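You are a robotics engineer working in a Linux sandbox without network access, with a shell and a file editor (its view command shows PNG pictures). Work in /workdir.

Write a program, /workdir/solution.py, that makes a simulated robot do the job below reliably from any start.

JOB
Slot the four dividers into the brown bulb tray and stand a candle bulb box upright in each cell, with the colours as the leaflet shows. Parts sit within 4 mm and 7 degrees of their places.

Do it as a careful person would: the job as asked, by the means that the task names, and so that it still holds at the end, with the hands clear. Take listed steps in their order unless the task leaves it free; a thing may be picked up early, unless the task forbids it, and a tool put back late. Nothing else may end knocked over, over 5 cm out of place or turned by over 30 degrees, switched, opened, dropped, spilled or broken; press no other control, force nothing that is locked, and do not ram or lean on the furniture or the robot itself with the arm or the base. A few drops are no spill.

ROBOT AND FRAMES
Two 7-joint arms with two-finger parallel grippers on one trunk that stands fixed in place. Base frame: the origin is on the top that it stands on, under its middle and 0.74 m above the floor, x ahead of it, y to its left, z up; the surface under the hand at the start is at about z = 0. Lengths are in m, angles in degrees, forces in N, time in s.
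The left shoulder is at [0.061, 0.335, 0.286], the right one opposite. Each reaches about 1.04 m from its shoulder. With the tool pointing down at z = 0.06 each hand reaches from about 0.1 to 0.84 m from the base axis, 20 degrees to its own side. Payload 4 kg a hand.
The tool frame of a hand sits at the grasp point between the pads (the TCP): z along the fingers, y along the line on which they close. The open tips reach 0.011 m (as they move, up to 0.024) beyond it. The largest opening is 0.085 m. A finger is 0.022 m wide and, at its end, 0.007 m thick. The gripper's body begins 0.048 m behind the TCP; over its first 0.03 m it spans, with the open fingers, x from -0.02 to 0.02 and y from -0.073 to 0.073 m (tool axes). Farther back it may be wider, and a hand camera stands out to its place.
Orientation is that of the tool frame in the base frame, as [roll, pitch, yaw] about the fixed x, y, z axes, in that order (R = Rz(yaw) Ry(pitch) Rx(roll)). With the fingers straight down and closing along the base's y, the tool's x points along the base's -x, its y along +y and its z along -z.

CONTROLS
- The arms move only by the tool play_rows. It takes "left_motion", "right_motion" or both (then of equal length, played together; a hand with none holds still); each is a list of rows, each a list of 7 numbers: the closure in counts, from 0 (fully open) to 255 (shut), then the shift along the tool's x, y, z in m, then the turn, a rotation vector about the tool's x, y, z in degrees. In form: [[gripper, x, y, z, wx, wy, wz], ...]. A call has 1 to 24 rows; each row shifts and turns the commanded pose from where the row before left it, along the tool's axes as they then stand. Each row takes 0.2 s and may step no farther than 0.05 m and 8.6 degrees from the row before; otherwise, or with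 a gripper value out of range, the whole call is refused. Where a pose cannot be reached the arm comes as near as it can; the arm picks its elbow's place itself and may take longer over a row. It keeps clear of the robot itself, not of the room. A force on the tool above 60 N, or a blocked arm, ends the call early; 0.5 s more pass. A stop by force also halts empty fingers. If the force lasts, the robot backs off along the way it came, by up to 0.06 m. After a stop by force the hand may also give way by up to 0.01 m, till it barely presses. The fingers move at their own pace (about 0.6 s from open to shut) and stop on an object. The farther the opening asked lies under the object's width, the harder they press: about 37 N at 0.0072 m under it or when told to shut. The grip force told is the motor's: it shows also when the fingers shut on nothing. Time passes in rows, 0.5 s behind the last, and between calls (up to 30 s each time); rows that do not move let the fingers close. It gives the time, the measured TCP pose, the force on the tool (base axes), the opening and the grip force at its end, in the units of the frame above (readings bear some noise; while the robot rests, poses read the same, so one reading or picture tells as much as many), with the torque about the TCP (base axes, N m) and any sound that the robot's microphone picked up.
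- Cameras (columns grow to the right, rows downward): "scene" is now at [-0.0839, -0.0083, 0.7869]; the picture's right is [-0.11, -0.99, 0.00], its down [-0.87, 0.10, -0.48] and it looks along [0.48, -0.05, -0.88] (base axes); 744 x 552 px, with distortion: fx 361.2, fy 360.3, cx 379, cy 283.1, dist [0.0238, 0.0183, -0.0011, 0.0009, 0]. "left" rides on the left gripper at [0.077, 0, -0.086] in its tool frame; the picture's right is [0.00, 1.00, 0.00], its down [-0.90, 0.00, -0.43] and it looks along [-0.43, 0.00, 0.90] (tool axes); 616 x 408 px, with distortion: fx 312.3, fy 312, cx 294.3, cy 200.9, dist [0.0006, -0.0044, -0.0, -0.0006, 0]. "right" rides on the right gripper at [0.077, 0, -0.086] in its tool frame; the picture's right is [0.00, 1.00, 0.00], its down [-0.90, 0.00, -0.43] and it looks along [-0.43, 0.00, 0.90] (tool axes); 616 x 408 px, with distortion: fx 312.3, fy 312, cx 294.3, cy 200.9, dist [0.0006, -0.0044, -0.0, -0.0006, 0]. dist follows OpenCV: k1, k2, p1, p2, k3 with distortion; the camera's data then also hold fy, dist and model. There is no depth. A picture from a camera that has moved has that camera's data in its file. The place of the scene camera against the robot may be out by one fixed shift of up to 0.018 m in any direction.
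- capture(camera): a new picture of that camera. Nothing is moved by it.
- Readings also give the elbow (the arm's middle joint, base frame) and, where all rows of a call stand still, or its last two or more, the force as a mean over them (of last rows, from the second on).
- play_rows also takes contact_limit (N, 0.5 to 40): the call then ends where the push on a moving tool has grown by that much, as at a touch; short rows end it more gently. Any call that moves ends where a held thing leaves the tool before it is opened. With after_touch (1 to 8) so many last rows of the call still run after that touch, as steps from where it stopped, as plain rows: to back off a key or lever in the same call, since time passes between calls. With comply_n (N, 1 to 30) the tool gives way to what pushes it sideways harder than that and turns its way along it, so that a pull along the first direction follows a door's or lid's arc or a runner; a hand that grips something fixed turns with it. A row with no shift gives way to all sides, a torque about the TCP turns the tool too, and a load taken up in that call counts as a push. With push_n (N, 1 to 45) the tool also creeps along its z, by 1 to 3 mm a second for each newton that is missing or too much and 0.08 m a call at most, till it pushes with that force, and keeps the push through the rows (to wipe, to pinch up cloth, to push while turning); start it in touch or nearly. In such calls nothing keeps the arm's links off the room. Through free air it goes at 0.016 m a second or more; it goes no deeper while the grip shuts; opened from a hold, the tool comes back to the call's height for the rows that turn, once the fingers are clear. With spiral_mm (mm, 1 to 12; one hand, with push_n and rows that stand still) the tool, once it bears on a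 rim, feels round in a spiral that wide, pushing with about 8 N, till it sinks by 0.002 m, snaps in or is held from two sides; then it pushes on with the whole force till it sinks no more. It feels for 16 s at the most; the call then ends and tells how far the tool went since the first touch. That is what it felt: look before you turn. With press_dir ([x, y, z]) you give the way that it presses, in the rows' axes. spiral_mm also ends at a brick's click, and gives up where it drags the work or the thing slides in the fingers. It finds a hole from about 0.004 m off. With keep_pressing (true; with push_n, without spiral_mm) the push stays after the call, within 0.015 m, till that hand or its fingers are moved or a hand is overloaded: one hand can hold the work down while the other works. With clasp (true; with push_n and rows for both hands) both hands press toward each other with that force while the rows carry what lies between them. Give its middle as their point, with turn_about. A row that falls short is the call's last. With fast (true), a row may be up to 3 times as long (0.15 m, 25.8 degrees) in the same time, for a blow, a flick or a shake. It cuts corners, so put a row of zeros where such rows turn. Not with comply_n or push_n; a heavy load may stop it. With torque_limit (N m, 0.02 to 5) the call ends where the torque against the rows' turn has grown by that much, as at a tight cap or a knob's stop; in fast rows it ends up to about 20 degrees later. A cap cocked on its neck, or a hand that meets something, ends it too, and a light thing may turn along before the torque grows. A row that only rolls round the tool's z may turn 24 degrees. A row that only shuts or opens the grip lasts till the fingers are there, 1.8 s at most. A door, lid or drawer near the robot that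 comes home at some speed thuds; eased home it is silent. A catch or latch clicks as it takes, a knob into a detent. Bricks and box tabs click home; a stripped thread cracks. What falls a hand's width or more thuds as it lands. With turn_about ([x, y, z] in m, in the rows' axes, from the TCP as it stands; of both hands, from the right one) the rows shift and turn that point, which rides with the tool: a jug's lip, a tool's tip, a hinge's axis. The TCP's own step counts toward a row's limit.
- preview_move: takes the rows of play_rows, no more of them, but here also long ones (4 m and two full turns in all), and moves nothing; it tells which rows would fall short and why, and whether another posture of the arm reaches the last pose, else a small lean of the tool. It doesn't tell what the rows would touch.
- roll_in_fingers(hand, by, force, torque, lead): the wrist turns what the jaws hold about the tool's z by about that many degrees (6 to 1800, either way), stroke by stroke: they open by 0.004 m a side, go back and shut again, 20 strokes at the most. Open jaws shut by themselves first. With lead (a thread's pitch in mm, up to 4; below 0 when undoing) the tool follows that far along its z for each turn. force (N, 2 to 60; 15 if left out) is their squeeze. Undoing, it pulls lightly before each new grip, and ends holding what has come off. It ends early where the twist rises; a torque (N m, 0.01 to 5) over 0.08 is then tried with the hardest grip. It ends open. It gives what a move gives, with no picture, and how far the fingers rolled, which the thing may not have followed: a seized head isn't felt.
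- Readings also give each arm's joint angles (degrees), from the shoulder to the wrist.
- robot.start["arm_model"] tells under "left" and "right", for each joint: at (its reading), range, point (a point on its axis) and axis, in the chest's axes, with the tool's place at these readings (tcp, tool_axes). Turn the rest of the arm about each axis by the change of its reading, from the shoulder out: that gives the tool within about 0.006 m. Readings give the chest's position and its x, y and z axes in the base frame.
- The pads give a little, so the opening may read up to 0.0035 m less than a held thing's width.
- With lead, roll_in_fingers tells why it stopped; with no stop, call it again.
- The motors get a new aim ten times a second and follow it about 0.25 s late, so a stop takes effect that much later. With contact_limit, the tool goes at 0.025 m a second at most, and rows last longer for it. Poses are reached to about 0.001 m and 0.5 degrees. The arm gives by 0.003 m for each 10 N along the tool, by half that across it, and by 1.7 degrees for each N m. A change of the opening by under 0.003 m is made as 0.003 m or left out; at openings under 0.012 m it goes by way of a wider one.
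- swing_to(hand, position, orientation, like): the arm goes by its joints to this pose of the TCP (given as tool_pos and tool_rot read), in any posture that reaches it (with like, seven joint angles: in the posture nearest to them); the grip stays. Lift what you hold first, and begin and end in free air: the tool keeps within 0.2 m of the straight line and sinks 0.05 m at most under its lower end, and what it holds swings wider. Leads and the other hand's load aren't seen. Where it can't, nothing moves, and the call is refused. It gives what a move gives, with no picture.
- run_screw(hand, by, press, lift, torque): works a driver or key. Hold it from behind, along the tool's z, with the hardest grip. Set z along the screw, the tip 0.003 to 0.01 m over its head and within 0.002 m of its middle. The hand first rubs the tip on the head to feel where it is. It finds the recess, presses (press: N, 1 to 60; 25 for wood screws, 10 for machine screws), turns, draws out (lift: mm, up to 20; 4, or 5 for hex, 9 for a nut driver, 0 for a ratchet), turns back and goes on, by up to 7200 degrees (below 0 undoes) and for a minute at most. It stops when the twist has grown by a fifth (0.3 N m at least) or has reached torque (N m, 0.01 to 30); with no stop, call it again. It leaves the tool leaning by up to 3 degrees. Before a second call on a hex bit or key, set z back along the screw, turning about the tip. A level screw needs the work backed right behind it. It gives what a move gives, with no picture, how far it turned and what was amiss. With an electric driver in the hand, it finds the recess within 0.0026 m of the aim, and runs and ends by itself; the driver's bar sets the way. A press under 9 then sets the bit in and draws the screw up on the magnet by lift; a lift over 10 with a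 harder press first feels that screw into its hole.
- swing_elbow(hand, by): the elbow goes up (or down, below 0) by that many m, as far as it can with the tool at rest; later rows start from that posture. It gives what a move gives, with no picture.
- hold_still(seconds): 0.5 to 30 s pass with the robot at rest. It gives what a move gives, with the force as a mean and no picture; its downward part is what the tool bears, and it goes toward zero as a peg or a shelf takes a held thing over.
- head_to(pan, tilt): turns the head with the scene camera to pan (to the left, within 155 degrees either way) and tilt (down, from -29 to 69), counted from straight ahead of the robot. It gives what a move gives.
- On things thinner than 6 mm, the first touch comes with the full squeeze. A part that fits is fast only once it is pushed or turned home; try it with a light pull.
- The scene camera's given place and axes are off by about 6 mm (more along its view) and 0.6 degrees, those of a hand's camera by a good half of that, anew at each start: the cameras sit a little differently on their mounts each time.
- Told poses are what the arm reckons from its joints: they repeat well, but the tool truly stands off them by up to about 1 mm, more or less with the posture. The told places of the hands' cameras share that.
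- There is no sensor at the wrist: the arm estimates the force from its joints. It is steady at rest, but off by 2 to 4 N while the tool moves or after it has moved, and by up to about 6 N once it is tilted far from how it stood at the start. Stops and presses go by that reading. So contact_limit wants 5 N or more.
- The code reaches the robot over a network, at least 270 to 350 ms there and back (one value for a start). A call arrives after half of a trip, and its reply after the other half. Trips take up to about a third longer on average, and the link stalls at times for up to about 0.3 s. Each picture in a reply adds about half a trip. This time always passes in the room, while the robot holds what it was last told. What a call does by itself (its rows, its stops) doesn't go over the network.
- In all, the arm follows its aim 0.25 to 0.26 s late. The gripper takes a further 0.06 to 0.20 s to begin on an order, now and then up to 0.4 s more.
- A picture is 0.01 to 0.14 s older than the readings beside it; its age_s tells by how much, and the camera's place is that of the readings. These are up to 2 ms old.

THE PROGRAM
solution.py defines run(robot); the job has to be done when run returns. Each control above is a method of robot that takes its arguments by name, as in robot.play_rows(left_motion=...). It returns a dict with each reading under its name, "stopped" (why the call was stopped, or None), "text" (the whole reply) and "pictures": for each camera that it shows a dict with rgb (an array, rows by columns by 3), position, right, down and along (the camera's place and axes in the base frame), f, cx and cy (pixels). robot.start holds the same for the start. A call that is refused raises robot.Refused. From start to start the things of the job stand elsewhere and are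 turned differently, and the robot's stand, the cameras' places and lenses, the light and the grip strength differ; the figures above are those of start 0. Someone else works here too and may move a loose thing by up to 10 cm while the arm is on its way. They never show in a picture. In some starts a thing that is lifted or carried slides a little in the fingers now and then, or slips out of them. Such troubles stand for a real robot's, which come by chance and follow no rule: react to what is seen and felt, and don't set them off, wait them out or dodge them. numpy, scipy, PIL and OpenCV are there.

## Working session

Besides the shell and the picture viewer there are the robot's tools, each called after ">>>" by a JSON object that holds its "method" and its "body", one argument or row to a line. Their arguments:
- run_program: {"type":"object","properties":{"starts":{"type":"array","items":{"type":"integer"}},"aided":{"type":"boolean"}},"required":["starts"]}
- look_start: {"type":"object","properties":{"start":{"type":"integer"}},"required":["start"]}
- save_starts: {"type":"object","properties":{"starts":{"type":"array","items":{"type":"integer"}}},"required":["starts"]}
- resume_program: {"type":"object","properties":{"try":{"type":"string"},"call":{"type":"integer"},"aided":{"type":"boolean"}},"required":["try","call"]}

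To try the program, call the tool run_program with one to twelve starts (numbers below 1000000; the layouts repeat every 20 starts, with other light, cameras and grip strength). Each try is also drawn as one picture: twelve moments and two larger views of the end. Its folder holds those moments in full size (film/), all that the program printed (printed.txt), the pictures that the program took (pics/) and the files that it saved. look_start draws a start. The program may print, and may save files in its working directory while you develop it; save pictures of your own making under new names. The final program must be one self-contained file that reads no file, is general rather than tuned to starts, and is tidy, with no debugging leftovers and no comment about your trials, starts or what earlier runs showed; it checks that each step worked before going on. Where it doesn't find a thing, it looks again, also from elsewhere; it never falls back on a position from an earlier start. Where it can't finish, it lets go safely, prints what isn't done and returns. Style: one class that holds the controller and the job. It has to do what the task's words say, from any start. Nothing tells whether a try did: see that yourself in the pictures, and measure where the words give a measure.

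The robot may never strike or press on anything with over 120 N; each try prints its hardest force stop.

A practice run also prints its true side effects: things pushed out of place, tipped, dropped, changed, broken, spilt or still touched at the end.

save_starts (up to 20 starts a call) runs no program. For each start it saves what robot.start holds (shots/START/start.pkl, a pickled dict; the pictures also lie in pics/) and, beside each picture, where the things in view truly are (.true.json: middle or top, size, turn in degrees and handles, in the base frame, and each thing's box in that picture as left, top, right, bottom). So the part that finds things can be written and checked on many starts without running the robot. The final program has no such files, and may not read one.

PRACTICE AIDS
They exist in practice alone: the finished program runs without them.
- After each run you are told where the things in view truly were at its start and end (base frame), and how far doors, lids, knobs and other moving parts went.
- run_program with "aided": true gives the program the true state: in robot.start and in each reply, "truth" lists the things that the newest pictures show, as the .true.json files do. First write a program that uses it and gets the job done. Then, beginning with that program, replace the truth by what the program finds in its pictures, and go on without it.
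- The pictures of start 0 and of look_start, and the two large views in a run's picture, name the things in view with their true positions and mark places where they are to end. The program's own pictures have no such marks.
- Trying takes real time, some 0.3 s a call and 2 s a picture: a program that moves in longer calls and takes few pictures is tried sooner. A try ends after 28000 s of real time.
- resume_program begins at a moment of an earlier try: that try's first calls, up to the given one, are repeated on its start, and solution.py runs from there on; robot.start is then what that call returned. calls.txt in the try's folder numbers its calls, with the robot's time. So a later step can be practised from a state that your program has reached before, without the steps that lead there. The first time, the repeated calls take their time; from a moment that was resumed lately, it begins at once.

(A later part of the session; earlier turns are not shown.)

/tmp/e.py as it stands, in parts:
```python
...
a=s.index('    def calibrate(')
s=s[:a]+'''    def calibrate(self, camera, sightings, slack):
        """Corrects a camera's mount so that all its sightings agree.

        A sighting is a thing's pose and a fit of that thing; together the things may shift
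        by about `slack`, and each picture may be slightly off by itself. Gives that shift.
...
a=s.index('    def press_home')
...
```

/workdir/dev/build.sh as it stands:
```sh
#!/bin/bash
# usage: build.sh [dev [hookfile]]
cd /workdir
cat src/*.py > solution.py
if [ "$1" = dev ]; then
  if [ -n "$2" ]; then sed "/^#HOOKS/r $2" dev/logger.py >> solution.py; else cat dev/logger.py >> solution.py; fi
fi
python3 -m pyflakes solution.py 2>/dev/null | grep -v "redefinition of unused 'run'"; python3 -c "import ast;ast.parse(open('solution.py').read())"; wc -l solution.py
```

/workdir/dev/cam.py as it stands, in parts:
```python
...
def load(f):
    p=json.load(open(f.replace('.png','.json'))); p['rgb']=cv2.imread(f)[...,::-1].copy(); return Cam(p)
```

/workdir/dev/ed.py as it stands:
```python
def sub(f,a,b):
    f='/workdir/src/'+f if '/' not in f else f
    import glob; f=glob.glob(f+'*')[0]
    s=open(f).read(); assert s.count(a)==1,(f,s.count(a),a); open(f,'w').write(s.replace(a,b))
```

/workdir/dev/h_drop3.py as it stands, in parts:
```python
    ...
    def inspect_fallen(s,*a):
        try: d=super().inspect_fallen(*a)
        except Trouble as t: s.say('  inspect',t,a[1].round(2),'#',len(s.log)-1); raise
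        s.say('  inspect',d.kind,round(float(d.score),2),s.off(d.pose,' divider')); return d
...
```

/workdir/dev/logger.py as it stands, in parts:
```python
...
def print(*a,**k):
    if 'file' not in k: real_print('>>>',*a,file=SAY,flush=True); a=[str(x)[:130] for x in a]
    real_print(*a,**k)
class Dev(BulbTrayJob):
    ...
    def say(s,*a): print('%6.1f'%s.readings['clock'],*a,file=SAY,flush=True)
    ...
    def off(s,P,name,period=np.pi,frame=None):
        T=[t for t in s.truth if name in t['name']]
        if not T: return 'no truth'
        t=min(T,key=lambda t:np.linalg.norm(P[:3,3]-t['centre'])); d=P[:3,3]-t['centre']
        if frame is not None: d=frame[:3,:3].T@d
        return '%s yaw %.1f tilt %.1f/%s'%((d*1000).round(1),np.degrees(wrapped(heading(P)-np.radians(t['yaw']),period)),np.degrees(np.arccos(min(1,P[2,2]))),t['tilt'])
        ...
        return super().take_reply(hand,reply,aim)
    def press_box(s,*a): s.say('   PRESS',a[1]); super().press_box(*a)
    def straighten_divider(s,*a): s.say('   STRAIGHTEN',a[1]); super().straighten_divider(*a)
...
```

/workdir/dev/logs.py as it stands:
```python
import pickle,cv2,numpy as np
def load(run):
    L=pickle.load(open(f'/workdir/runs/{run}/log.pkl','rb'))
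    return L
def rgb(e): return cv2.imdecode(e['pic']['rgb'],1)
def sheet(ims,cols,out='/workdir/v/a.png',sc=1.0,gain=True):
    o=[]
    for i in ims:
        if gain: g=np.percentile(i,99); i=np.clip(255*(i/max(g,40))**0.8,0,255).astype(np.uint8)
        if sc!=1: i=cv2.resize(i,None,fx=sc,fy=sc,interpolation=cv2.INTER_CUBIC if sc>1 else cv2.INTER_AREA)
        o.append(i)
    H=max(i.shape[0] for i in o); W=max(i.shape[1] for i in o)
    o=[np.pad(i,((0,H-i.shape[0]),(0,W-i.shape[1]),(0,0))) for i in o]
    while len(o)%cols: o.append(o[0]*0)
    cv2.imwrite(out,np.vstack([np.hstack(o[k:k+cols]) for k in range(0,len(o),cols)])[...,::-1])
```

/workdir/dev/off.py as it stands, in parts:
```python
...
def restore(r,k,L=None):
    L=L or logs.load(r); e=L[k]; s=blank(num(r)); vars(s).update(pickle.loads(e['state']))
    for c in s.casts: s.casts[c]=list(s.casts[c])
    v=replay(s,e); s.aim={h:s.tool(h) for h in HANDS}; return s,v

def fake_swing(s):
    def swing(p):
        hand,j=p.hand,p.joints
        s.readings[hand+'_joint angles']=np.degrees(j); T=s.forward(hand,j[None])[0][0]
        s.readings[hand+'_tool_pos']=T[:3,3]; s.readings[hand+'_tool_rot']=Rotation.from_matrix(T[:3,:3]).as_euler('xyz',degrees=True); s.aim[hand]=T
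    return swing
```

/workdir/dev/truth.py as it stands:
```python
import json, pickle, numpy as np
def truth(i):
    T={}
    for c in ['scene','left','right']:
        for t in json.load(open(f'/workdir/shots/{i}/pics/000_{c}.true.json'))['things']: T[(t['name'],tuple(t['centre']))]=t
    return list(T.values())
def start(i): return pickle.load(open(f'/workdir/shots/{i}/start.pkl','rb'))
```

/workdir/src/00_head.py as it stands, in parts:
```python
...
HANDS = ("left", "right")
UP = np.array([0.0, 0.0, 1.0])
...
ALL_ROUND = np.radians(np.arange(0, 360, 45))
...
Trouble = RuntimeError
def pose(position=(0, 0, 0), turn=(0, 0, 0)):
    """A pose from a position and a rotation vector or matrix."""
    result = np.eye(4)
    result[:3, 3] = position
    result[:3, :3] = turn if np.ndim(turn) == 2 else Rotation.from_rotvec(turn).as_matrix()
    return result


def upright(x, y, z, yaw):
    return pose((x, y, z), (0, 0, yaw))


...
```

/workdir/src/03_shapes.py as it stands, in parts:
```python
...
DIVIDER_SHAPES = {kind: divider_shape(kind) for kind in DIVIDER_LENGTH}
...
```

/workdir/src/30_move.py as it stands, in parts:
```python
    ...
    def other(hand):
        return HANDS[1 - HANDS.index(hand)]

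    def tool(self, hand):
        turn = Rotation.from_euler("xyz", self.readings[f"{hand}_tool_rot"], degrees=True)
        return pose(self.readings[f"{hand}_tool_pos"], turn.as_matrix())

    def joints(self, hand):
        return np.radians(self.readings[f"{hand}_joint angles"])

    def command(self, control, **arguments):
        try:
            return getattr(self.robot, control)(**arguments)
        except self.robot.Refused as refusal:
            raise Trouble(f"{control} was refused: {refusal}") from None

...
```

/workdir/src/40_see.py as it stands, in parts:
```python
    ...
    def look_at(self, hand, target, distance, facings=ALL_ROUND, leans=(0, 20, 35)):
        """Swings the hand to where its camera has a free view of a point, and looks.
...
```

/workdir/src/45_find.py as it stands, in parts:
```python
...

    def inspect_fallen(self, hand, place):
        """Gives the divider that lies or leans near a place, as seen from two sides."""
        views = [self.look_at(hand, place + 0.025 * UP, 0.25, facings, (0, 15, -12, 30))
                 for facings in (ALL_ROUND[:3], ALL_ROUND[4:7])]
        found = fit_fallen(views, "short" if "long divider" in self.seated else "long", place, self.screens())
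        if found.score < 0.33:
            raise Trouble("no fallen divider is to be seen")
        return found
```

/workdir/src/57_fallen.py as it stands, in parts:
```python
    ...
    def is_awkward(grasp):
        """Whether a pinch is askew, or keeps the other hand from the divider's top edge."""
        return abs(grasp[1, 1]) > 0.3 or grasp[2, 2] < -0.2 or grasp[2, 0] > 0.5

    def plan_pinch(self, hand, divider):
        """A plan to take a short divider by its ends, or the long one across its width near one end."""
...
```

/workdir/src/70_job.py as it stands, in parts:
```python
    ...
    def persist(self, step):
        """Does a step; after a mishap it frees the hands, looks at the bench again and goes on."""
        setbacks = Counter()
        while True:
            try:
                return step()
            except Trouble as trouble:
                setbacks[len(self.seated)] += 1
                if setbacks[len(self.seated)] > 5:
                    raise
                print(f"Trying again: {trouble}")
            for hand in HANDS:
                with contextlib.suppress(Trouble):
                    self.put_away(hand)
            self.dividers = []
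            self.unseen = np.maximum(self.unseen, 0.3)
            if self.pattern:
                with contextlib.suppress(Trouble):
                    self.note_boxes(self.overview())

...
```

```bash
cd /workdir; cat dev/rec.sh; for s in 67 71 72 73; do echo == $s; cut -c1-230 runs/023_start$s/say.txt | grep -v "check\|  tray\|cal "; done
```

```text
#!/bin/bash
for d in /workdir/runs/$1_*; do echo == $(basename $d); sed -n '/NOTE/,$p' $d/say.txt | grep -vE "^>>> Trying again: DROP|locate| rack | tray |cpu|check long" | sed 's/stopped in row/row/; s/the force on the tool changed by as much as was asked; the *c*//' | cut -c1-130 | head -${2:-22}; done
== 67
 120.7 rack [-0.6  0.2  0. ] yaw 0.1 tilt 0.0/0 [('short', '[-1.3 -0.9 -0. ] yaw 0.2 tilt 0.2/0'), ('short', '[-1.2 -0.3  0. ] yaw 0.0 tilt 0.9/0'), ('short', '[-0.4 -0.4  0. ] yaw 0.4 tilt 0.9/0'), ('long', '[ 0.2 -1.1 -0. ] yaw 
 144.7  pick left long [0.38 0.18] lean 0 gap 0.013 [-0.2 -0.7  0. ] yaw -0.2 tilt 0.0/0 F 36.8 # 19
 150.2 NOTE drop long [([-0.001, 0.111, 0.002], 90)]
>>> Trying again: DROPPED
 184.3   inspect long 0.64 [-0.7 -0.  -0.4] yaw 0.2 tilt 89.5/90
 184.3 rack [-0.6  0.3  0. ] yaw 0.1 tilt 0.0/0 [('long', '[-0.2 -0.4  0.7] yaw 0.2 tilt 89.5/90'), ('short', '[-1.4 -0.5 -0. ] yaw 0.3 tilt 0.1/0'), ('short', '[-1.2 -0.8 -0. ] yaw 0.2 tilt 0.1/0'), ('short', '[-0.4 -0.5  0. ] ya
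 195.6    locate [ 0.4 -1.   0.4] yaw 0.3 tilt 88.9/90 # 26
 199.2    locate [ 0.4 -0.5  0.7] yaw 0.2 tilt 88.0/90 # 27
 205.9    stop stopped in row 12 (left hand): the force on the tool changed by as much as was asked; the  [0.4  0.27 0.02] [0.2, -1.3, 2.1]
 214.9    stop stopped in row 13 (left hand): the force on the tool changed by as much as was asked; the  [0.4  0.27 0.02] [0.0, 0.0, 1.6]
 224.0    stop stopped in row 10 (left hand): the force on the tool changed by as much as was asked; the  [0.4  0.27 0.02] [-0.4, -0.9, 1.5]
 228.9    pinch 0.0580 0.0679 0.2 tip z 0.0038
 230.7  pick left long [0.43 0.2 ] lean 90 gap 0.004 [0.4 0.7 0.5] yaw 0.2 tilt 88.0/90 F 0.1 # 27
>>> Trying again: the fingers did not close on the fallen divider
 256.8   inspect long 0.65 [-0.8  0.2 -0.7] yaw -0.3 tilt 89.0/90
 256.8 rack [-0.7  0.4  0. ] yaw -0.5 tilt 0.0/0 [('long', '[-0.5 -0.8  0.7] yaw -0.3 tilt 89.0/90'), ('short', '[-0.3 -0.5 -0. ] yaw -0.6 tilt 4.0/4'), ('short', '[-1.  -0.3 -0. ] yaw -0.3 tilt 4.7/5'), ('short', '[-0.3 -1.8  0. 
 267.7    locate [-0.  -1.3  0.5] yaw -0.1 tilt 88.6/90 # 33
 271.2    locate [ 0.1 -0.6  0.6] yaw -0.3 tilt 88.9/90 # 34
 277.6    stop stopped in row 11 (left hand): the force on the tool changed by as much as was asked; the  [0.39 0.27 0.02] [1.3, -0.5, 0.7]
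 280.1    pinch 0.0580 0.0581 20.2 tip z -0.0014
 282.3  pick left long [0.42 0.2 ] lean 89 gap 0.003 [0.1 0.6 0.6] yaw -0.3 tilt 88.9/90 F 19.8 # 34
 285.8    locate [-0.7  0.7 -0.2] yaw -0.3 tilt 44.3/46 # 35
 304.3  pick right long [0.35 0.17] lean 0 gap 0.040 [-0.7 -0.7  0.2] yaw -0.3 tilt 44.3/46 F 37.0 # 35
 356.9 rack [-1.1  0.3  0. ] yaw -0.6 tilt 0.0/0 [('short', '[-0.1 -1.1  0. ] yaw -0.7 tilt 3.6/4'), ('short', '[-0.8 -1.1  0. ] yaw -0.4 tilt 4.2/5'), ('short', '[-0.6 -1.3  0. ] yaw -0.3 tilt 3.4/4')]
 375.1  pick left short [0.34 0.16] lean 0 gap 0.014 [-0.6  2.6  0. ] yaw -0.5 tilt 0.0/4 F 37.1 # 43
 406.6  pick left short [0.3  0.15] lean 0 gap 0.013 [-1.   0.3  0. ] yaw 0.1 tilt 0.0/0 F 37.6 # 46
 427.1  pick left short [0.26 0.13] lean 0 gap 0.019 [-1.1  0.7  0. ] yaw -0.7 tilt 3.6/4 F 0.0 # 48
>>> Trying again: the short divider is no longer where it was
 460.7 rack [-0.8  0.4  0. ] yaw -0.5 tilt 0.0/0 [('short', '[-0.6 -1.3 -0.1] yaw 0.0 tilt 5.5/4')]
 476.7  pick left short [0.27 0.13] lean 0 gap 0.019 [-0.6 -2.   0.1] yaw 0.0 tilt 0.0/4 F 37.7 # 55
 482.1 NOTE drop short [([-0.001, -0.09, 0.017], 56)]
>>> Trying again: DROPPED
 525.2   inspect short 0.61 [-0.5  0.6  0.7] yaw -0.2 tilt 57.2/56
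 525.2 rack [-1.7  0.8  0. ] yaw -0.2 tilt 0.0/0 [('short', '[0.7 0.7 0.2] yaw -0.2 tilt 57.2/56')]
 534.0    locate [ 0.7  2.1 -0. ] yaw -0.0 tilt 57.1/56 # 64
 537.6    locate [ 0.7  2.3 -0.2] yaw -0.2 tilt 57.1/56 # 65
 545.9    pinch 0.0820 0.0821 19.4 tip z 0.0113
 548.3  pick left short [0.23 0.12] lean 81 gap 0.009 [ 0.5  0.7 -2.2] yaw -0.2 tilt 57.1/56 F 20.3 # 65
 555.2    locate [-0.2  1.3  0.2] yaw 0.4 tilt 40.1/40 # 66
 575.9  pick right short [0.35 0.17] lean 0 gap 0.012 [-0.2 -1.3 -0.2] yaw 0.4 tilt 40.1/40 F 36.8 # 66
>>> Done: the dividers and the boxes are in the tray.
>>> cpu 36 pictures 71 clock 622.7
== 71
 118.8 rack [0.7 0.2 0. ] yaw 0.2 tilt 0.0/0 [('short', '[-0.8  0.6  0. ] yaw 0.2 tilt 0.2/0'), ('short', '[-0.7  0.6  0. ] yaw 0.4 tilt 0.0/0'), ('short', '[-0.1 -1.6  0.2] yaw 0.7 tilt 3.8/0'), ('long', '[0.1 0.3 0. ] yaw 0.2 ti
 142.3  pick left long [0.34 0.3 ] lean 0 gap 0.013 [-0.1  0.5  0. ] yaw -0.0 tilt 0.0/0 F 21.0 # 19
 147.3 NOTE drop long [([0.001, 0.106, 0.015], 117)]
>>> Trying again: DROPPED
 176.8   inspect long 0.64 [-0.1  0.4 -1.4] yaw -0.4 tilt 116.1/117
 176.8 rack [1.2 0.3 0. ] yaw 0.3 tilt 0.0/0 [('long', '[ 0.4 -1.3  0.6] yaw -0.4 tilt 116.1/117'), ('short', '[-0.7  1.   0. ] yaw 0.2 tilt 0.1/0'), ('short', '[ 0.3  0.8 -0. ] yaw 0.3 tilt 0.2/0'), ('short', '[-0.5  1.2 -0. ] ya
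 187.0    locate [ 0.8 -1.2  0.6] yaw -0.5 tilt 116.7/117 # 26
 190.5    locate [ 21.  -10.3 -46.7] yaw -0.4 tilt 116.6/90 # 27
 196.2    stop stopped in row 9 (left hand): the force on the tool changed by as much as was asked; the c [0.41 0.24 0.02] [0.9, -1.4, 1.4]
 217.6    stop stopped in row 4 (left hand): the force on the tool changed by as much as was asked; the c [0.4  0.24 0.02] [1.5, -3.0, 2.5]
 239.3    stop stopped in row 6 (left hand): the force on the tool changed by as much as was asked; the c [0.41 0.24 0.02] [-1.2, -1.4, 4.2]
 260.5    stop fell short [0.4  0.24 0.02] [2.0, -1.1, 0.8]
 260.5    pinch 0.0534 0.0633 0.0 tip z -0.0018
 262.3  pick left long [0.39 0.31] lean 116 gap 0.004 [-21.   46.5 -11.2] yaw -0.4 tilt 116.6/90 F 0.1 # 27
>>> Trying again: the left hand did not get there (fell short)
 290.8   inspect long 0.57 [ 0.3  0.  -0.3] yaw 0.0 tilt 89.4/90
 290.8 rack [ 0.9 -0.4  0. ] yaw -0.2 tilt 0.0/0 [('long', '[-0.1 -0.3  0.3] yaw 0.0 tilt 89.4/90'), ('short', '[ 0.5  1.2 -0. ] yaw -0.2 tilt 0.0/0'), ('short', '[0.5 0.2 0. ] yaw -0.3 tilt 0.5/0'), ('short', '[ 0.8 -1.   0.2] ya
 300.7    locate [-0.  -0.  -0.2] yaw -0.0 tilt 89.6/90 # 33
 304.2    locate [-0.1 -0.1 -0.1] yaw -0.0 tilt 90.1/90 # 34
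 310.7    stop stopped in row 12 (left hand): the force on the tool changed by as much as was asked; the  [0.41 0.22 0.02] [0.7, -2.1, 1.5]
 313.5    pinch 0.0580 0.0577 17.4 tip z -0.0005
 315.5  pick left long [0.39 0.29] lean 89 gap 0.005 [0.1 0.1 0.1] yaw -0.0 tilt 90.1/90 F 17.7 # 34
 327.4    locate [-0.1  0.3 -0.1] yaw 0.3 tilt 45.9/45 # 35
 345.4  pick right long [0.35 0.17] lean 0 gap 0.041 [-0.1 -0.3  0.1] yaw 0.3 tilt 45.9/45 F 20.9 # 35
 394.1 rack [ 1.1 -0.3  0. ] yaw -0.2 tilt 0.0/0 [('short', '[0.5 1.5 0. ] yaw -0.2 tilt 0.0/0'), ('short', '[0.5 0.5 0. ] yaw -0.2 tilt 0.4/0'), ('short', '[ 0.7 -0.7  0.2] yaw -0.6 tilt 3.3/0')]
 413.5  pick left short [0.3  0.28] lean 0 gap 0.013 [ 0.7 -0.9 -0.2] yaw 0.1 tilt 0.0/0 F 21.7 # 43
 443.1  pick left short [0.26 0.27] lean 15 gap 0.013 [ 0.5 -1.  -0.1] yaw 0.1 tilt 0.0/0 F 21.9 # 46
 471.8  pick left short [0.22 0.26] lean 15 gap 0.022 [ 0.2 -0.4 -0.1] yaw 0.1 tilt 0.0/0 F 21.2 # 49
 474.6    stop fell short [0.2  0.25 0.12] [0.4, -3.3, 0.6]
 477.6 NOTE drop short [([0.002, -0.109, 0.002], 90)]
>>> Trying again: DROPPED
 526.0   inspect short 0.47 [ 0.7 -0.4 -0.5] yaw -0.0 tilt 90.6/90
 526.0 rack [0.2 0.2 0. ] yaw 0.2 tilt 0.0/0 [('short', '[ 0.5 -0.5 -0.6] yaw -0.0 tilt 90.6/90')]
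 539.6    locate [-0.8  0.4 -0.8] yaw 0.1 tilt 90.1/90 # 58
 543.1    locate [-0.7  0.7 -1. ] yaw 0.1 tilt 90.0/90 # 59
 550.0    stop stopped in row 15 (right hand): the force on the tool changed by as much as was asked; the [0.17 0.25 0.01] [0.7, 0.7, 0.3]
 552.8    pinch 0.0820 0.0819 17.7 tip z -0.0011
 555.0  pick right short [0.17 0.25] lean 90 gap 0.004 [ 1.  -0.7 -0.7] yaw 0.1 tilt 90.0/90 F 17.3 # 59
 560.4    locate [-1.3  0.9 -1.1] yaw -0.2 tilt 44.7/45 # 60
 577.7  pick left short [0.35 0.17] lean 0 gap 0.028 [1.3 0.9 1.1] yaw -0.2 tilt 44.7/45 F 21.4 # 60
>>> Done: the dividers and the boxes are in the tray.
>>> cpu 32 pictures 65 clock 616.8
== 72
 126.7 rack [ 0.2 -0.1  0. ] yaw 0.5 tilt 0.0/0 [('long', '[-0.5  0.4 -0. ] yaw 0.3 tilt 0.4/0'), ('short', '[ 0.2 -1.9  0.2] yaw 0.3 tilt 4.9/0'), ('short', '[-0.   1.   0.2] yaw 0.8 tilt 3.4/0'), ('short', '[ 0.1 -0.2  0. ] yaw 
 149.7  pick left long [0.29 0.23] lean 0 gap 0.013 [-0.5 -0.2 -0. ] yaw 0.0 tilt 0.0/0 F 25.6 # 19
 156.4    stop fell short [0.32 0.21 0.09] [0.3, 2.0, -0.2]
 159.5 NOTE drop long [([0.009, -0.099, 0.02], 64)]
>>> Trying again: DROPPED
 191.4   inspect long 0.41 [-0.7 -0.  -0.6] yaw -0.2 tilt 64.0/64
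 191.4 rack [0.1 0.  0. ] yaw 0.4 tilt 0.0/0 [('long', '[ 0.5 -0.8  0.2] yaw -0.2 tilt 64.0/64'), ('short', '[ 0.7 -0.6 -0. ] yaw 0.2 tilt 0.4/0'), ('short', '[ 0.6 -0.7 -0. ] yaw 0.2 tilt 0.7/0'), ('short', '[ 0.4 -0.4  0. ] yaw 
 199.2    locate [ 1.7 -0.6  0.2] yaw -0.0 tilt 64.5/64 # 26
 202.7    locate [ 1.5 -0.5  0.1] yaw -0.1 tilt 64.6/64 # 27
 209.1    stop stopped in row 12 (left hand): the force on the tool changed by as much as was asked; the  [0.37 0.27 0.02] [0.0, 0.1, 1.3]
 210.2 SLIPPED stopped in row 2 (left hand): the held t [0.3703, 0.2745, 0.0219] from None
 218.9 SLIPPED stopped in row 1 (left hand): the held t [0.3697, 0.2756, 0.0242] from None
 227.7    pinch 0.0534 0.0029 26.4 tip z 0.0031
 229.8  pick left long [0.32 0.22] lean 64 gap 0.003 [-1.5 -0.3  0.4] yaw -0.1 tilt 64.6/64 F 26.2 # 27
 243.4    lowered to 6.6
 264.2   inspect long 0.45 [-0.5  0.6  0.1] yaw 0.5 tilt 89.6/90
 273.3    locate [-0.3  0.2  0.1] yaw 0.9 tilt 89.3/90 # 30
 276.9    locate [-0.1 -0.2 -0.2] yaw 0.6 tilt 89.5/90 # 31
 283.1    stop stopped in row 11 (left hand): the force on the tool changed by as much as was asked; the  [0.13 0.2  0.02] [0.0, 1.0, 1.0]
 285.8    pinch 0.0580 0.0576 17.1 tip z 0.0048
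 287.9  pick left long [0.13 0.14] lean 90 gap 0.005 [0.1 0.1 0.1] yaw 0.6 tilt 89.5/90 F 17.1 # 31
 300.8    locate [-0.5  4.2  1.8] yaw -1.2 tilt 44.9/45 # 32
 321.2  pick right long [0.35 0.17] lean 0 gap 0.010 [-0.5 -4.2 -1.8] yaw -1.2 tilt 44.9/45 F 26.1 # 32
 336.3    lowered to 7.3
 383.1 rack [0.3 0.1 0. ] yaw 0.3 tilt 0.0/0 [('short', '[-0.1  1.   0.2] yaw -0.1 tilt 3.7/0'), ('short', '[-0.  -0.1  0. ] yaw -0.1 tilt 0.5/0'), ('short', '[-0.4 -0.8  0. ] yaw 0.1 tilt 0.3/0')]
 400.2    stop fell short [0.26 0.26 0.08] [0.4, 1.1, -1.1]
 403.0  pick left short [0.26 0.26] lean 0 gap 0.013 [ 0.1 -0.3 -0.2] yaw 0.4 tilt 0.0/0 F 0.1 # 40
>>> Trying again: the left hand did not get there (fell short)
 441.8 rack [-0.6  0.2  0. ] yaw 0.4 tilt 0.0/0 [('short', '[ 0.4 -0.1 -0. ] yaw 0.3 tilt 0.2/0'), ('short', '[-0.   0.8  0. ] yaw 1.0 tilt 0.2/0'), ('short', '[-0.  -0.1  0. ] yaw 0.2 tilt 0.4/0')]
 459.5  pick left short [0.26 0.26] lean 15 gap 0.014 [ 0.4  0.6 -0.1] yaw 0.6 tilt 0.0/0 F 27.1 # 47
 486.8  pick left short [0.22 0.28] lean 25 gap 0.012 [-0.   0.9  0. ] yaw 0.3 tilt 0.0/0 F 26.4 # 50
 514.1  pick left short [0.19 0.31] lean 35 gap 0.022 [0.  0.8 0. ] yaw 0.1 tilt 0.0/0 F 26.1 # 53
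 519.1 NOTE drop short [([0.023, 0.098, 0.016], 121)]
>>> Trying again: DROPPED
 557.8   inspect the left hand gets no view of [0.17 0.34 0.02] [0.17 0.34 0.  ] # 59
 557.8   inspect the left hand gets no view of [0.17 0.34 0.02] [0.17 0.34 0.  ] # 59
 557.8 rack [-1.1 -0.2  0. ] yaw 0.4 tilt 0.0/0 []
 564.1   inspect the left hand gets no view of [0.17 0.35 0.02] [0.17 0.35 0.  ] # 60
>>> Trying again: no short divider can be taken
 601.9   inspect the left hand gets no view of [0.17 0.34 0.02] [0.17 0.34 0.  ] # 65
 601.9   inspect the left hand gets no view of [0.17 0.34 0.02] [0.17 0.34 0.  ] # 65
 601.9 rack [-0.8 -0.1  0. ] yaw 0.3 tilt 0.0/0 []
 608.0   inspect the left hand gets no view of [0.17 0.35 0.02] [0.17 0.35 0.  ] # 66
>>> Trying again: no short divider can be taken
 643.0   inspect the left hand gets no view of [0.17 0.34 0.02] [0.17 0.34 0.  ] # 71
 643.0   inspect the left hand gets no view of [0.17 0.33 0.02] [0.17 0.33 0.  ] # 71
 643.0 rack [-0.6  0.1  0. ] yaw 0.3 tilt 0.0/0 []
 649.3   inspect the left hand gets no view of [0.17 0.35 0.02] [0.17 0.35 0.  ] # 72
>>> Trying again: no short divider can be taken
 684.6   inspect the left hand gets no view of [0.17 0.34 0.02] [0.17 0.34 0.  ] # 77
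 684.6   inspect the left hand gets no view of [0.17 0.34 0.02] [0.17 0.34 0.  ] # 77
 684.6 rack [-0.8  0.2  0. ] yaw 0.3 tilt 0.0/0 []
 690.9   inspect the left hand gets no view of [0.17 0.35 0.02] [0.17 0.35 0.  ] # 78
>>> Trying again: no short divider can be taken
 725.9   inspect the left hand gets no view of [0.17 0.34 0.02] [0.17 0.34 0.  ] # 83
 725.9   inspect the left hand gets no view of [0.17 0.33 0.02] [0.17 0.33 0.  ] # 83
 725.9 rack [-0.6 -0.2  0. ] yaw 0.3 tilt 0.0/0 []
 732.2   inspect the left hand gets no view of [0.17 0.35 0.02] [0.17 0.35 0.  ] # 84
>>> Stopped: no short divider can be taken. Not done: right divider, box 1 of the back row, box 2 of the back row, box 3 of the back row, box 4 of the back row, box 1 of the front row, box 2 of the front row, box 3 of the front ro
>>> cpu 46 pictures 85 clock 732.2
== 73
 133.6 rack [0.2 0.3 0. ] yaw 0.5 tilt 0.0/0 [('short', '[ 0.5  0.3 -0. ] yaw 0.4 tilt 0.0/0'), ('short', '[ 0.1 -2.2  0.2] yaw 1.4 tilt 4.0/0'), ('short', '[ 0.4 -1.5  0.2] yaw 0.6 tilt 3.6/0'), ('long', '[0.  0.5 0. ] yaw 0.4 ti
 156.3  pick left long [0.29 0.08] lean 15 gap 0.013 [-0.   0.9  0. ] yaw 0.2 tilt 0.0/0 F 16.8 # 18
 161.8 NOTE drop long [([-0.001, 0.095, 0.018], 55)]
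>>> Trying again: DROPPED
 198.9   inspect long 0.56 [-0.3 -0.4 -1.1] yaw 0.6 tilt 55.4/55
 198.9 rack [ 0.6 -0.5  0. ] yaw 0.8 tilt 0.0/0 [('long', '[ 0.4 -1.1 -0.3] yaw 0.6 tilt 55.4/55'), ('short', '[ 0.8  0.6 -0. ] yaw 0.6 tilt 0.4/0'), ('short', '[ 0.1 -0.3  0. ] yaw 0.6 tilt 0.0/0'), ('short', '[ 0.8 -1.6  0.2] ya
 210.0    locate [ 0.  -0.6  0.2] yaw 0.4 tilt 55.6/55 # 25
 213.6    locate [ 0.3 -0.3  0.4] yaw 0.5 tilt 55.6/55 # 26
 220.4    stop stopped in row 14 (left hand): the force on the tool changed by as much as was asked; the  [0.33 0.02 0.02] [-0.1, 0.7, 1.1]
 250.2    stop stopped in row 13 (left hand): the force on the tool changed by as much as was asked; the  [0.33 0.02 0.02] [1.4, 0.8, 0.4]
 266.5    pinch 0.0494 0.0032 16.0 tip z 0.0019
 268.8  pick left long [0.32 0.09] lean 55 gap 0.004 [ 0.3  0.5 -0. ] yaw 0.5 tilt 55.6/55 F 16.0 # 26
 278.2    lowered to 9.1
 290.7   inspect long 0.53 [ 0.   0.4 -0.3] yaw 0.2 tilt 89.7/90
 299.7    locate [-0.  -0.1 -0.1] yaw -0.0 tilt 90.1/90 # 29
 303.4    locate [-0.  -0.   0.1] yaw 0.0 tilt 90.2/90 # 30
 310.1    stop stopped in row 13 (left hand): the force on the tool changed by as much as was asked; the  [ 0.38 -0.03  0.02] [0.8, 2.6, 1.1]
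 313.5    pinch 0.0580 0.0579 19.7 tip z -0.0009
 315.7  pick left long [0.38 0.04] lean 90 gap 0.005 [-0.   0.1  0. ] yaw 0.0 tilt 90.2/90 F 19.9 # 30
 320.4    locate [0.5 1.5 0.5] yaw 0.1 tilt 45.6/45 # 31
 339.7  pick right long [0.35 0.17] lean 0 gap 0.042 [ 0.5 -1.5 -0.5] yaw 0.1 tilt 45.6/45 F 16.1 # 31
>>> Trying again: swing_to was refused: it found no way there; nothing moved
 350.3    lowered to 64.2
 354.1    lowered to 64.1
 357.9    lowered to 64.0
 361.8    lowered to 64.4
 365.6    lowered to 64.3
 369.4    lowered to 64.4
 373.2    lowered to 64.3
 381.3    lowered to 64.1
 385.1    lowered to 64.0
 388.9    lowered to 64.1
 392.9    lowered to 64.0
 396.8    lowered to 64.4
 400.8    lowered to 64.1
 404.6    lowered to 64.1
 412.7    lowered to 63.9
 416.5    lowered to 63.9
 420.3    lowered to 63.9
 424.1    lowered to 64.0
 428.0    lowered to 64.0
 431.8    lowered to 63.8
 435.6    lowered to 63.7
 473.1   inspect long 0.42 [-0.3  0.   0.5] yaw 0.3 tilt 90.8/90
 473.1 rack [0.4 0.2 0. ] yaw 0.4 tilt 0.0/0 [('long', '[-0.1  0.5  0.3] yaw 0.3 tilt 90.8/90'), ('short', '[-0.3  0.4  0. ] yaw 0.3 tilt 0.4/0'), ('short', '[-0.7 -0.2 -0. ] yaw 0.5 tilt 0.5/0'), ('short', '[-0.  -0.3 -0. ] yaw 0
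 486.2    locate [ 1.3  0.2 -0.7] yaw 0.0 tilt 90.6/90 # 37
 489.9    locate [ 1.7  0.7 -0.3] yaw 0.1 tilt 90.5/90 # 38
 496.8    stop stopped in row 13 (left hand): the force on the tool changed by as much as was asked; the  [ 0.14 -0.03  0.02] [1.7, 0.5, 1.5]
 499.8    pinch 0.0580 0.0573 19.8 tip z 0.0026
 502.1  pick left long [0.12 0.04] lean 91 gap 0.007 [ 1.3 -0.3 -1.2] yaw 0.1 tilt 90.5/90 F 20.0 # 38
 507.9    locate [ 0.7  1.5 -0.1] yaw -0.2 tilt 45.6/45 # 39
 528.6  pick right long [0.35 0.17] lean 0 gap 0.050 [ 0.7 -1.5  0.1] yaw -0.2 tilt 45.6/45 F 16.3 # 39
>>> Trying again: swing_to was refused: it found no way there; nothing moved
 570.1   inspect no fallen divider is to be seen [0.3  0.17 0.  ] # 44
 583.3   inspect no fallen divider is to be seen [0.33 0.03 0.  ] # 46
 583.3 rack [-0.5 -0.1  0. ] yaw -0.5 tilt 0.0/0 [('short', '[ 0.2 -0.5 -0. ] yaw -0.5 tilt 0.3/0'), ('short', '[ 1.  -0.4 -0. ] yaw -0.3 tilt 0.6/0'), ('short', '[ 0.7 -1.3  0.2] yaw -0.6 tilt 3.7/0'), ('long', '[-0.1 -0.1  0. ] 
 608.5  pick left long [0.29 0.08] lean 15 gap 0.013 [-0.1 -0.2  0. ] yaw 0.1 tilt 0.0/0 F 16.5 # 48
 670.5  pick left short [0.25 0.08] lean 15 gap 0.013 [-0.6  0.8 -0.4] yaw -0.6 tilt 0.0/0 F 16.7 # 53
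 702.2  pick left short [0.21 0.07] lean 0 gap 0.013 [-1.   0.2  0. ] yaw -0.5 tilt 0.0/0 F 16.8 # 56
 733.9  pick left short [0.17 0.06] lean 25 gap 0.022 [ 0.2 -0.3 -0.1] yaw -0.2 tilt 0.0/0 F 16.0 # 59
 739.2 NOTE drop short [([0.004, -0.111, 0.002], 90)]
>>> Trying again: DROPPED
 793.5   inspect short 0.62 [-0.3 -0.1  1.4] yaw 0.1 tilt 91.0/90
 793.5 rack [-0.1  0.   0. ] yaw -0.5 tilt 0.0/0 [('short', '[0.1 1.4 0.3] yaw 0.1 tilt 91.0/90')]
 801.3    locate [-0.   0.9 -0.5] yaw 0.1 tilt 90.4/90 # 68
 805.0    locate [-0.   0.5 -0.6] yaw 0.1 tilt 90.4/90 # 69
 811.8    stop stopped in row 13 (left hand): the force on the tool changed by as much as was asked; the  [0.12 0.05 0.01] [0.3, 2.0, 2.3]
 814.6    pinch 0.0820 0.0819 20.1 tip z 0.0010
 817.1  pick left short [0.12 0.05] lean 99 gap 0.007 [ 0.5 -0.  -0.6] yaw 0.1 tilt 90.4/90 F 20.0 # 69
 823.3    locate [ 0.2  0.1 -0.7] yaw -0.1 tilt 48.3/49 # 70
 843.2  pick right short [0.35 0.17] lean 0 gap 0.028 [ 0.2 -0.1  0.7] yaw -0.1 tilt 48.3/49 F 16.3 # 70
>>> Done: the dividers and the boxes are in the tray.
>>> cpu 45 pictures 75 clock 889.6
```

```bash
cd /workdir; grep -n -i "refus" runs/023_start73/calls.txt | head; awk '{print}' runs/023_start73/calls.txt | grep -n -B8 -A3 -i refus | cut -c1-260 | head -40; cat dev/off.py
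```

```text
import sys; sys.path.insert(0,'/workdir/dev')
from truth import truth,start
import glob
exec(''.join(open(f).read() for f in sorted(glob.glob('/workdir/src/*.py'))))
class FakeRobot:
    class Refused(Exception): pass
    def __init__(s,st): s.start=st
def make(i):
    s=BulbTrayJob(FakeRobot(start(i))); s.readings=dict(s.readings)
    for t in truth(i):
        c,y=np.array(t['centre']),np.radians(t['yaw']); n=t['name']; kind=n.split()[0]
        if 'tray leaflet' in n: s.leaflet=upright(c[0],c[1],0,y+np.pi/2)@pose((-0.0965,0,0))
        elif 'bulb tray' in n: s.tray=upright(c[0],c[1],0,y+np.pi/2); s.wall=c[1]-0.595
        elif 'rack' in n: s.rack=upright(c[0],c[1],0,y)
        elif 'bulb box' in n: s.boxes.append(Record(kind=kind,pose=upright(*c,y),size=BOX))
        elif ' divider' in n: s.dividers.append(Record(kind=kind,pose=upright(*c,y),size=np.array([DIVIDER_LENGTH[kind],CARD,DIVIDER_HEIGHT])))
    def swing(p):
        hand,j=p.hand,p.joints
        s.readings[hand+'_joint angles']=np.degrees(j); T=s.forward(hand,j[None])[0][0]
        s.readings[hand+'_tool_pos']=T[:3,3]; s.readings[hand+'_tool_rot']=Rotation.from_matrix(T[:3,:3]).as_euler('xyz',degrees=True); s.aim[hand]=T
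    s.swing=swing
    for h in HANDS: s.park(h)
    return s
import logs
np.set_printoptions(suppress=True,linewidth=200,precision=2)
def blank(i):
    s=BulbTrayJob(FakeRobot(start(i%20))); s.readings=dict(s.readings); return s
def replay(s,e):
    s.readings=dict(e['read']); s.robot.capture=lambda camera:{'pictures':{camera:dict(e['pic'],rgb=logs.rgb(e))}}
    for h in HANDS: s.opening[h]=s.readings[h+'_grip_width']
    v=s.look(e['cam']); v.truth=e.get('truth'); v.tag=e['tag']; return v
def tpose(T,name):
    o=[]
    for t in T:
        c,y=np.array(t['centre']),np.radians(t['yaw'])
        if name in t['name']:
            o.append(upright(c[0],c[1],0,y+np.pi/2)@pose((-0.0965,0,0)) if 'leaflet' in name else upright(c[0],c[1],0,y+np.pi/2) if 'tray' in name else upright(c[0],c[1],0,y) if 'rack' in name else upright(*c,y))
    return o
def show(v,sc=1,mask=False):
    im=np.clip(v.image,0,None)**0.8*150
    if mask: im[...,0]+=60*(v.nearness>0)
    return cv2.resize(np.clip(im,0,255).astype(np.uint8),None,fx=sc,fy=sc,interpolation=cv2.INTER_CUBIC)
def draw(im,v,frame,lines,col=(255,0,255),sc=1):
    for l in lines:
        p=(project(v,apply(frame,l[:6].reshape(2,3)))+.5)*sc-.5
        if p.min()>-5e3: cv2.line(im,np.int32(p[0]*8),np.int32(p[1]*8),col,1,cv2.LINE_AA,3)
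def drawfit(im,v,f,sc=1):
    for p in f.parts:
        if p.view is v:
            for q,w,n in zip(project(v,apply(f.pose,p.points)),p.weights,p.normals):
                q=(q+.5)*sc-.5; d=n[::-1]*[1,-1]*2*sc; cv2.line(im,np.int32((q-d)*8),np.int32((q+d)*8),(int(255*(1-w)),int(255*w),0),1,cv2.LINE_AA,3)
def err(a,b,period=np.pi): return np.r_[(a[:3,3]-b[:3,3])*1000,np.degrees(wrapped(heading(a)-heading(b),period))]
RICH=['005_start0']+['007_start%d'%i for i in (1,2,3,4)]+['008_start%d'%i for i in (4,5,6,7,8,9)]
def calibrated(r):
    import pickle
    M=pickle.load(open('/workdir/v/mounts.pkl','rb')); s=blank(int(r.split('start')[1]))
    for h in HANDS: s.mounts[h]=M[r,h]
    return s,logs.load(r)
def strip(v,F,w,h,res,marks=(-0.0015,0.0015)):
    u,vv=np.meshgrid(np.arange(-w/2,w/2,res),np.arange(h/2,-h/2,-res))
    im=cv2.remap(v.image,project(v,apply(F,np.dstack([u,vv,0*u]))).astype(np.float32),None,cv2.INTER_CUBIC)
    im=np.clip(im,0,None)**0.8*190; im=np.clip(im,0,255).astype(np.uint8)
    for g in marks:
        y=int(round((h/2-g)/res)); im[y,::6]=(0,255,255)
    return im
LEAN=['009_start%d'%i for i in list(range(10,20))+[0,1]]
def num(r): return int(r.split('start')[1])
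def first_truth(r,L):
    T=list(truth(num(r)))
    for e in L:
        if e['tag'].split()[0] in ('gripped','carried'): break
        for t in e['truth']:
            if not any(u['name']==t['name'] and np.linalg.norm(np.subtract(u['centre'],t['centre']))<0.012 for u in T): T.append(t)
    return T
import pickle
def restore(r,k,L=None):
    L=L or logs.load(r); e=L[k]; s=blank(num(r)); vars(s).update(pickle.loads(e['state']))
    for c in s.casts: s.casts[c]=list(s.casts[c])
    v=replay(s,e); s.aim={h:s.tool(h) for h in HANDS}; return s,v

def fake_swing(s):
    def swing(p):
        hand,j=p.hand,p.joints
        s.readings[hand+'_joint angles']=np.degrees(j); T=s.forward(hand,j[None])[0][0]
        s.readings[hand+'_tool_pos']=T[:3,3]; s.readings[hand+'_tool_rot']=Rotation.from_matrix(T[:3,:3]).as_euler('xyz',degrees=True); s.aim[hand]=T
    return swing
```

```bash
cd /workdir; ls runs/023_start73; awk '$0 ~ /3[34][0-9]\.[0-9]/' runs/023_start73/calls.txt | cut -c1-200 | head -20; sed -n 1,3p runs/023_start73/calls.txt | cut -c1-200
```

```text
calls.txt
film
film.png
log.pkl
pics
printed.txt
say.txt
solution.py
135 332.5 s play_rows
136 334.4 s play_rows
137 336.1 s play_rows
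138 337.7 s play_rows
139 339.7 s play_rows
140 343.0 s swing_to
141 347.4 s swing_to
142 348.6 s play_rows
1 0.9 s play_rows
2 2.0 s play_rows
3 4.5 s swing_to
```

```bash
cd /workdir; python3 - <<'E'
exec(open('/workdir/dev/ed.py').read())
sub('57','''            self.dividers = []
''','')
sub('45','''    def inspect_fallen(self, hand, place):
        """Gives the divider that lies or leans near a place, as seen from two sides."""
        views = [self.look_at(hand, place + 0.025 * UP, 0.25, facings, (0, 15, -12, 30))
                 for facings in (ALL_ROUND[:3], ALL_ROUND[4:7])]
        found =''','''    def inspect_fallen(self, hand, place):
        """Gives the divider that lies or leans near a place, as seen from two sides."""
        views = []
        for viewer, sides in itertools.product((hand, self.other(hand)), (ALL_ROUND[:3], ALL_ROUND[4:7])):
            if len(views) < 2:
                with contextlib.suppress(Trouble):
                    views.append(self.look_at(viewer, place + 0.025 * UP, 0.25, sides, (0, 15, -12, 30)))
        if not views:
            raise Trouble("neither hand gets a view of the fallen divider")
        found =''')
s=open('/workdir/dev/logger.py').read()
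if 'REFUSED' not in s:
    s=s.replace("    def press_box(s","""    def command(s,control,**a):
        try: return super().command(control,**a)
        except Trouble as t:
            s.say('REFUSED',t,{k:np.round(v,3).tolist() if k!='hand' else v for k,v in a.items()},*[(h,np.degrees(s.joints(h)).round(0).tolist(),s.tool(h)[:3,3].round(3).tolist()) for h in HANDS],[f.function for f in inspect.stack()[1:5]]); raise
    def press_box(s""")
    open('/workdir/dev/logger.py','w').write(s)
E
cat > dev/f2.py <<'E'
exec(open('/workdir/dev/off.py').read())
r='023_start72'; L=logs.load(r); s,v=restore(r,59,L); s.swing=fake_swing(s); s.grip=lambda h,o:s.opening.__setitem__(h,o); s.look=lambda h:None
t=[t for t in v.truth if 'short' in t['name'] and t['tilt']>30]; print(t)
place=np.array([0.17,0.34,0])
for h in HANDS:
    for sides in (ALL_ROUND[:3],ALL_ROUND[4:7],ALL_ROUND[[3,7]]):
        try: s.look_at(h,place+0.025*UP,0.25,sides,(0,15,-12,30)); print(h,np.degrees(sides),'ok')
        except Trouble as e: print(h,np.degrees(sides),e)
f=Record(kind='short',size=DIVIDER_SHAPES['short'].size,pose=None)
for tl in (59,-59):
  for turn in (0,np.pi):
    f.pose=s.rack@pose((0.023,0.098,0.016),(np.radians(tl),0,0))@upright(0,0,0,0)
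    if f.pose[2,1]<0: f.pose=f.pose@upright(0,0,0,np.pi)
    if turn: f.pose=f.pose@pose(turn=(0,np.pi,0))
    print(tl,turn,[(h,(q:=s.plan_pinch(h,f)) and (round(q.gap,4),s.is_awkward(q.grasp))) for h in HANDS])
E
python3 dev/f2.py; dev/build.sh dev dev/h_drop3.py
```

```text
[{'name': 'short divider', 'centre': [0.173, 0.348, 0.016], 'size': [0.082, 0.003, 0.058], 'yaw': -127.0, 'tilt': 121, 'foot_top_z': [0.0, 0.032]}]
left [ 0. 45. 90.] the left hand gets no view of [0.17 0.34 0.02]
left [180. 225. 270.] ok
left [135. 315.] ok
right [ 0. 45. 90.] the right hand gets no view of [0.17 0.34 0.02]
right [180. 225. 270.] the right hand gets no view of [0.17 0.34 0.02]
right [135. 315.] ok
59 0 [('left', None), ('right', None)]
59 3.141592653589793 [('left', None), ('right', None)]
-59 0 [('left', None), ('right', None)]
-59 3.141592653589793 [('left', None), ('right', None)]
1861 solution.py
```

```bash
cd /workdir; python3 - <<'E'
exec(open('/workdir/dev/ed.py').read())
sub('45','''        views = []
        for viewer, sides in itertools.product((hand, self.other(hand)), (ALL_ROUND[:3], ALL_ROUND[4:7])):
            if len(views) < 2:
                with contextlib.suppress(Trouble):
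                    views.append(self.look_at(viewer, place + 0.025 * UP, 0.25, sides, (0, 15, -12, 30)))
        if not views:
            raise Trouble("neither hand gets a view of the fallen divider")
''','''        views = [self.look_at(hand, place + 0.025 * UP, 0.25, facings, (0, 15, -12, 30))
                 for facings in (ALL_ROUND[:4], ALL_ROUND[4:])]
''')
E
dev/build.sh dev dev/h_drop3.py
```

```text
1856 solution.py
```

>>> {"method": "run_program", "body": {
  "starts": [73],
  "aided": true
}}

```text
start 73: the program ran to its end; ended at 683 s after 274 calls; force stops 0; side effects: none; picture: runs/024_start73/film.png
truly, at the start (base frame, m): long divider middle [0.286, 0.082, 0.039], turned -81.0 degrees; short divider middle [0.168, 0.063, 0.039], turned -81.0 degrees; short divider middle [0.208, 0.069, 0.039], turned -81.0 degrees; short divider middle [0.247, 0.076, 0.039], turned -81.0 degrees; green candle bulb box middle [0.266, -0.591, 0.05], turned 61.0 degrees; blue candle bulb box middle [0.316, -0.399, 0.05], turned -175.0 degrees; orange candle bulb box middle [0.165, -0.39, 0.05], turned -81.0 degrees; orange candle bulb box middle [0.327, -0.51, 0.05], turned -114.0 degrees; blue candle bulb box middle [0.427, -0.392, 0.05], turned 45.0 degrees; blue candle bulb box middle [0.166, -0.3, 0.05], turned -70.0 degrees; green candle bulb box middle [0.235, -0.211, 0.05], turned -106.0 degrees; bulb tray leaflet middle [0.602, -0.21, 0.133], turned -91.0 degrees; brown bulb tray middle [0.34, -0.205, 0.04], turned -90.0 degrees; divider rack middle [0.227, 0.072, 0.013], turned -81.0 degrees
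truly, at the end (base frame, m): long divider middle [0.34, -0.206, 0.042], turned 90.0 degrees; short divider middle [0.339, -0.162, 0.042], turned 180.0 degrees; short divider middle [0.339, -0.25, 0.042], turned -180.0 degrees; short divider middle [0.339, -0.206, 0.042], turned -180.0 degrees; green candle bulb box middle [0.266, -0.591, 0.05], turned 61.0 degrees; blue candle bulb box middle [0.106, -0.457, 0.05], turned -96.0 degrees; blue candle bulb box middle [0.316, -0.399, 0.05], turned -175.0 degrees; orange candle bulb box middle [0.165, -0.39, 0.05], turned -81.0 degrees; orange candle bulb box middle [0.327, -0.51, 0.05], turned -114.0 degrees; blue candle bulb box middle [0.427, -0.392, 0.05], turned 45.0 degrees; blue candle bulb box middle [0.166, -0.3, 0.05], turned -70.0 degrees; green candle bulb box middle [0.235, -0.211, 0.05], turned -106.0 degrees; brown bulb tray middle [0.339, -0.205, 0.04], turned -90.0 degrees; black thumb nut middle [0.357, 0.348, 0.008], turned -90.0 degrees; brake nut middle [0.355, 0.415, 0.008], turned -90.0 degrees; blue tape roll middle [0.262, 0.285, 0.024], turned -90.0 degrees
Trying again: DROPPED
Trying again: swing_to was refused: it found no way there; nothing moved
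Trying again: DROPPED
Trying again: the short divider is no longer where it was
Done: the dividers and the boxes are in the tray.
cpu 42 pictures 69 clock 681.9
```

```bash
cd /workdir; grep -A4 REFUSED runs/024_start73/say.txt | cut -c1-700
```

```text
 256.7 REFUSED swing_to was refused: it found no way there; nothing moved {'hand': 'right', 'position': [0.34, -0.205, 0.191], 'orientation': [179.853, 0.096, 90.036], 'like': [23.74, 8.836, -0.217, 121.002, 0.236, 50.072, 65.941]} ('left', [-11.0, -5.0, -0.0, 98.0, -0.0, 87.0, -129.0], [0.33, 0.379, 0.38]) ('right', [37.0, 7.0, 4.0, 107.0, -51.0, 50.0, -4.0], [0.348, 0.075, 0.359]) ['swing', 'carry_over', 'slot_divider', 'fit_dividers']
>>> Trying again: swing_to was refused: it found no way there; nothing moved
 288.8 rack [0.3 0.5 0. ] yaw -0.5 tilt 0.0/0 [('short', '[0.2 0.2 0. ] yaw -0.6 tilt 0.1/0'), ('short', '[-0.4 -0.3  0. ] yaw -0.6 tilt 0.2/0'), ('short', '[ 0.3 -1.5  0.2] yaw -0.3 tilt 3.5/0'), ('long', '[ 0.5 -0.6  0. ] yaw -0.4 tilt 0.1/1')]
 313.0  pick left long [0.29 0.08] lean 15 gap 0.013 [ 0.5  0.7 -0.1] yaw -0.6 tilt 0.0/1 F 16.2 # 32
 324.5    tray [-0.4 -0.8 -0. ] yaw -0.2 tilt 0.0/0  card [-0.2  0.6 -0.2] yaw -0.2 tilt 0.4/0
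```

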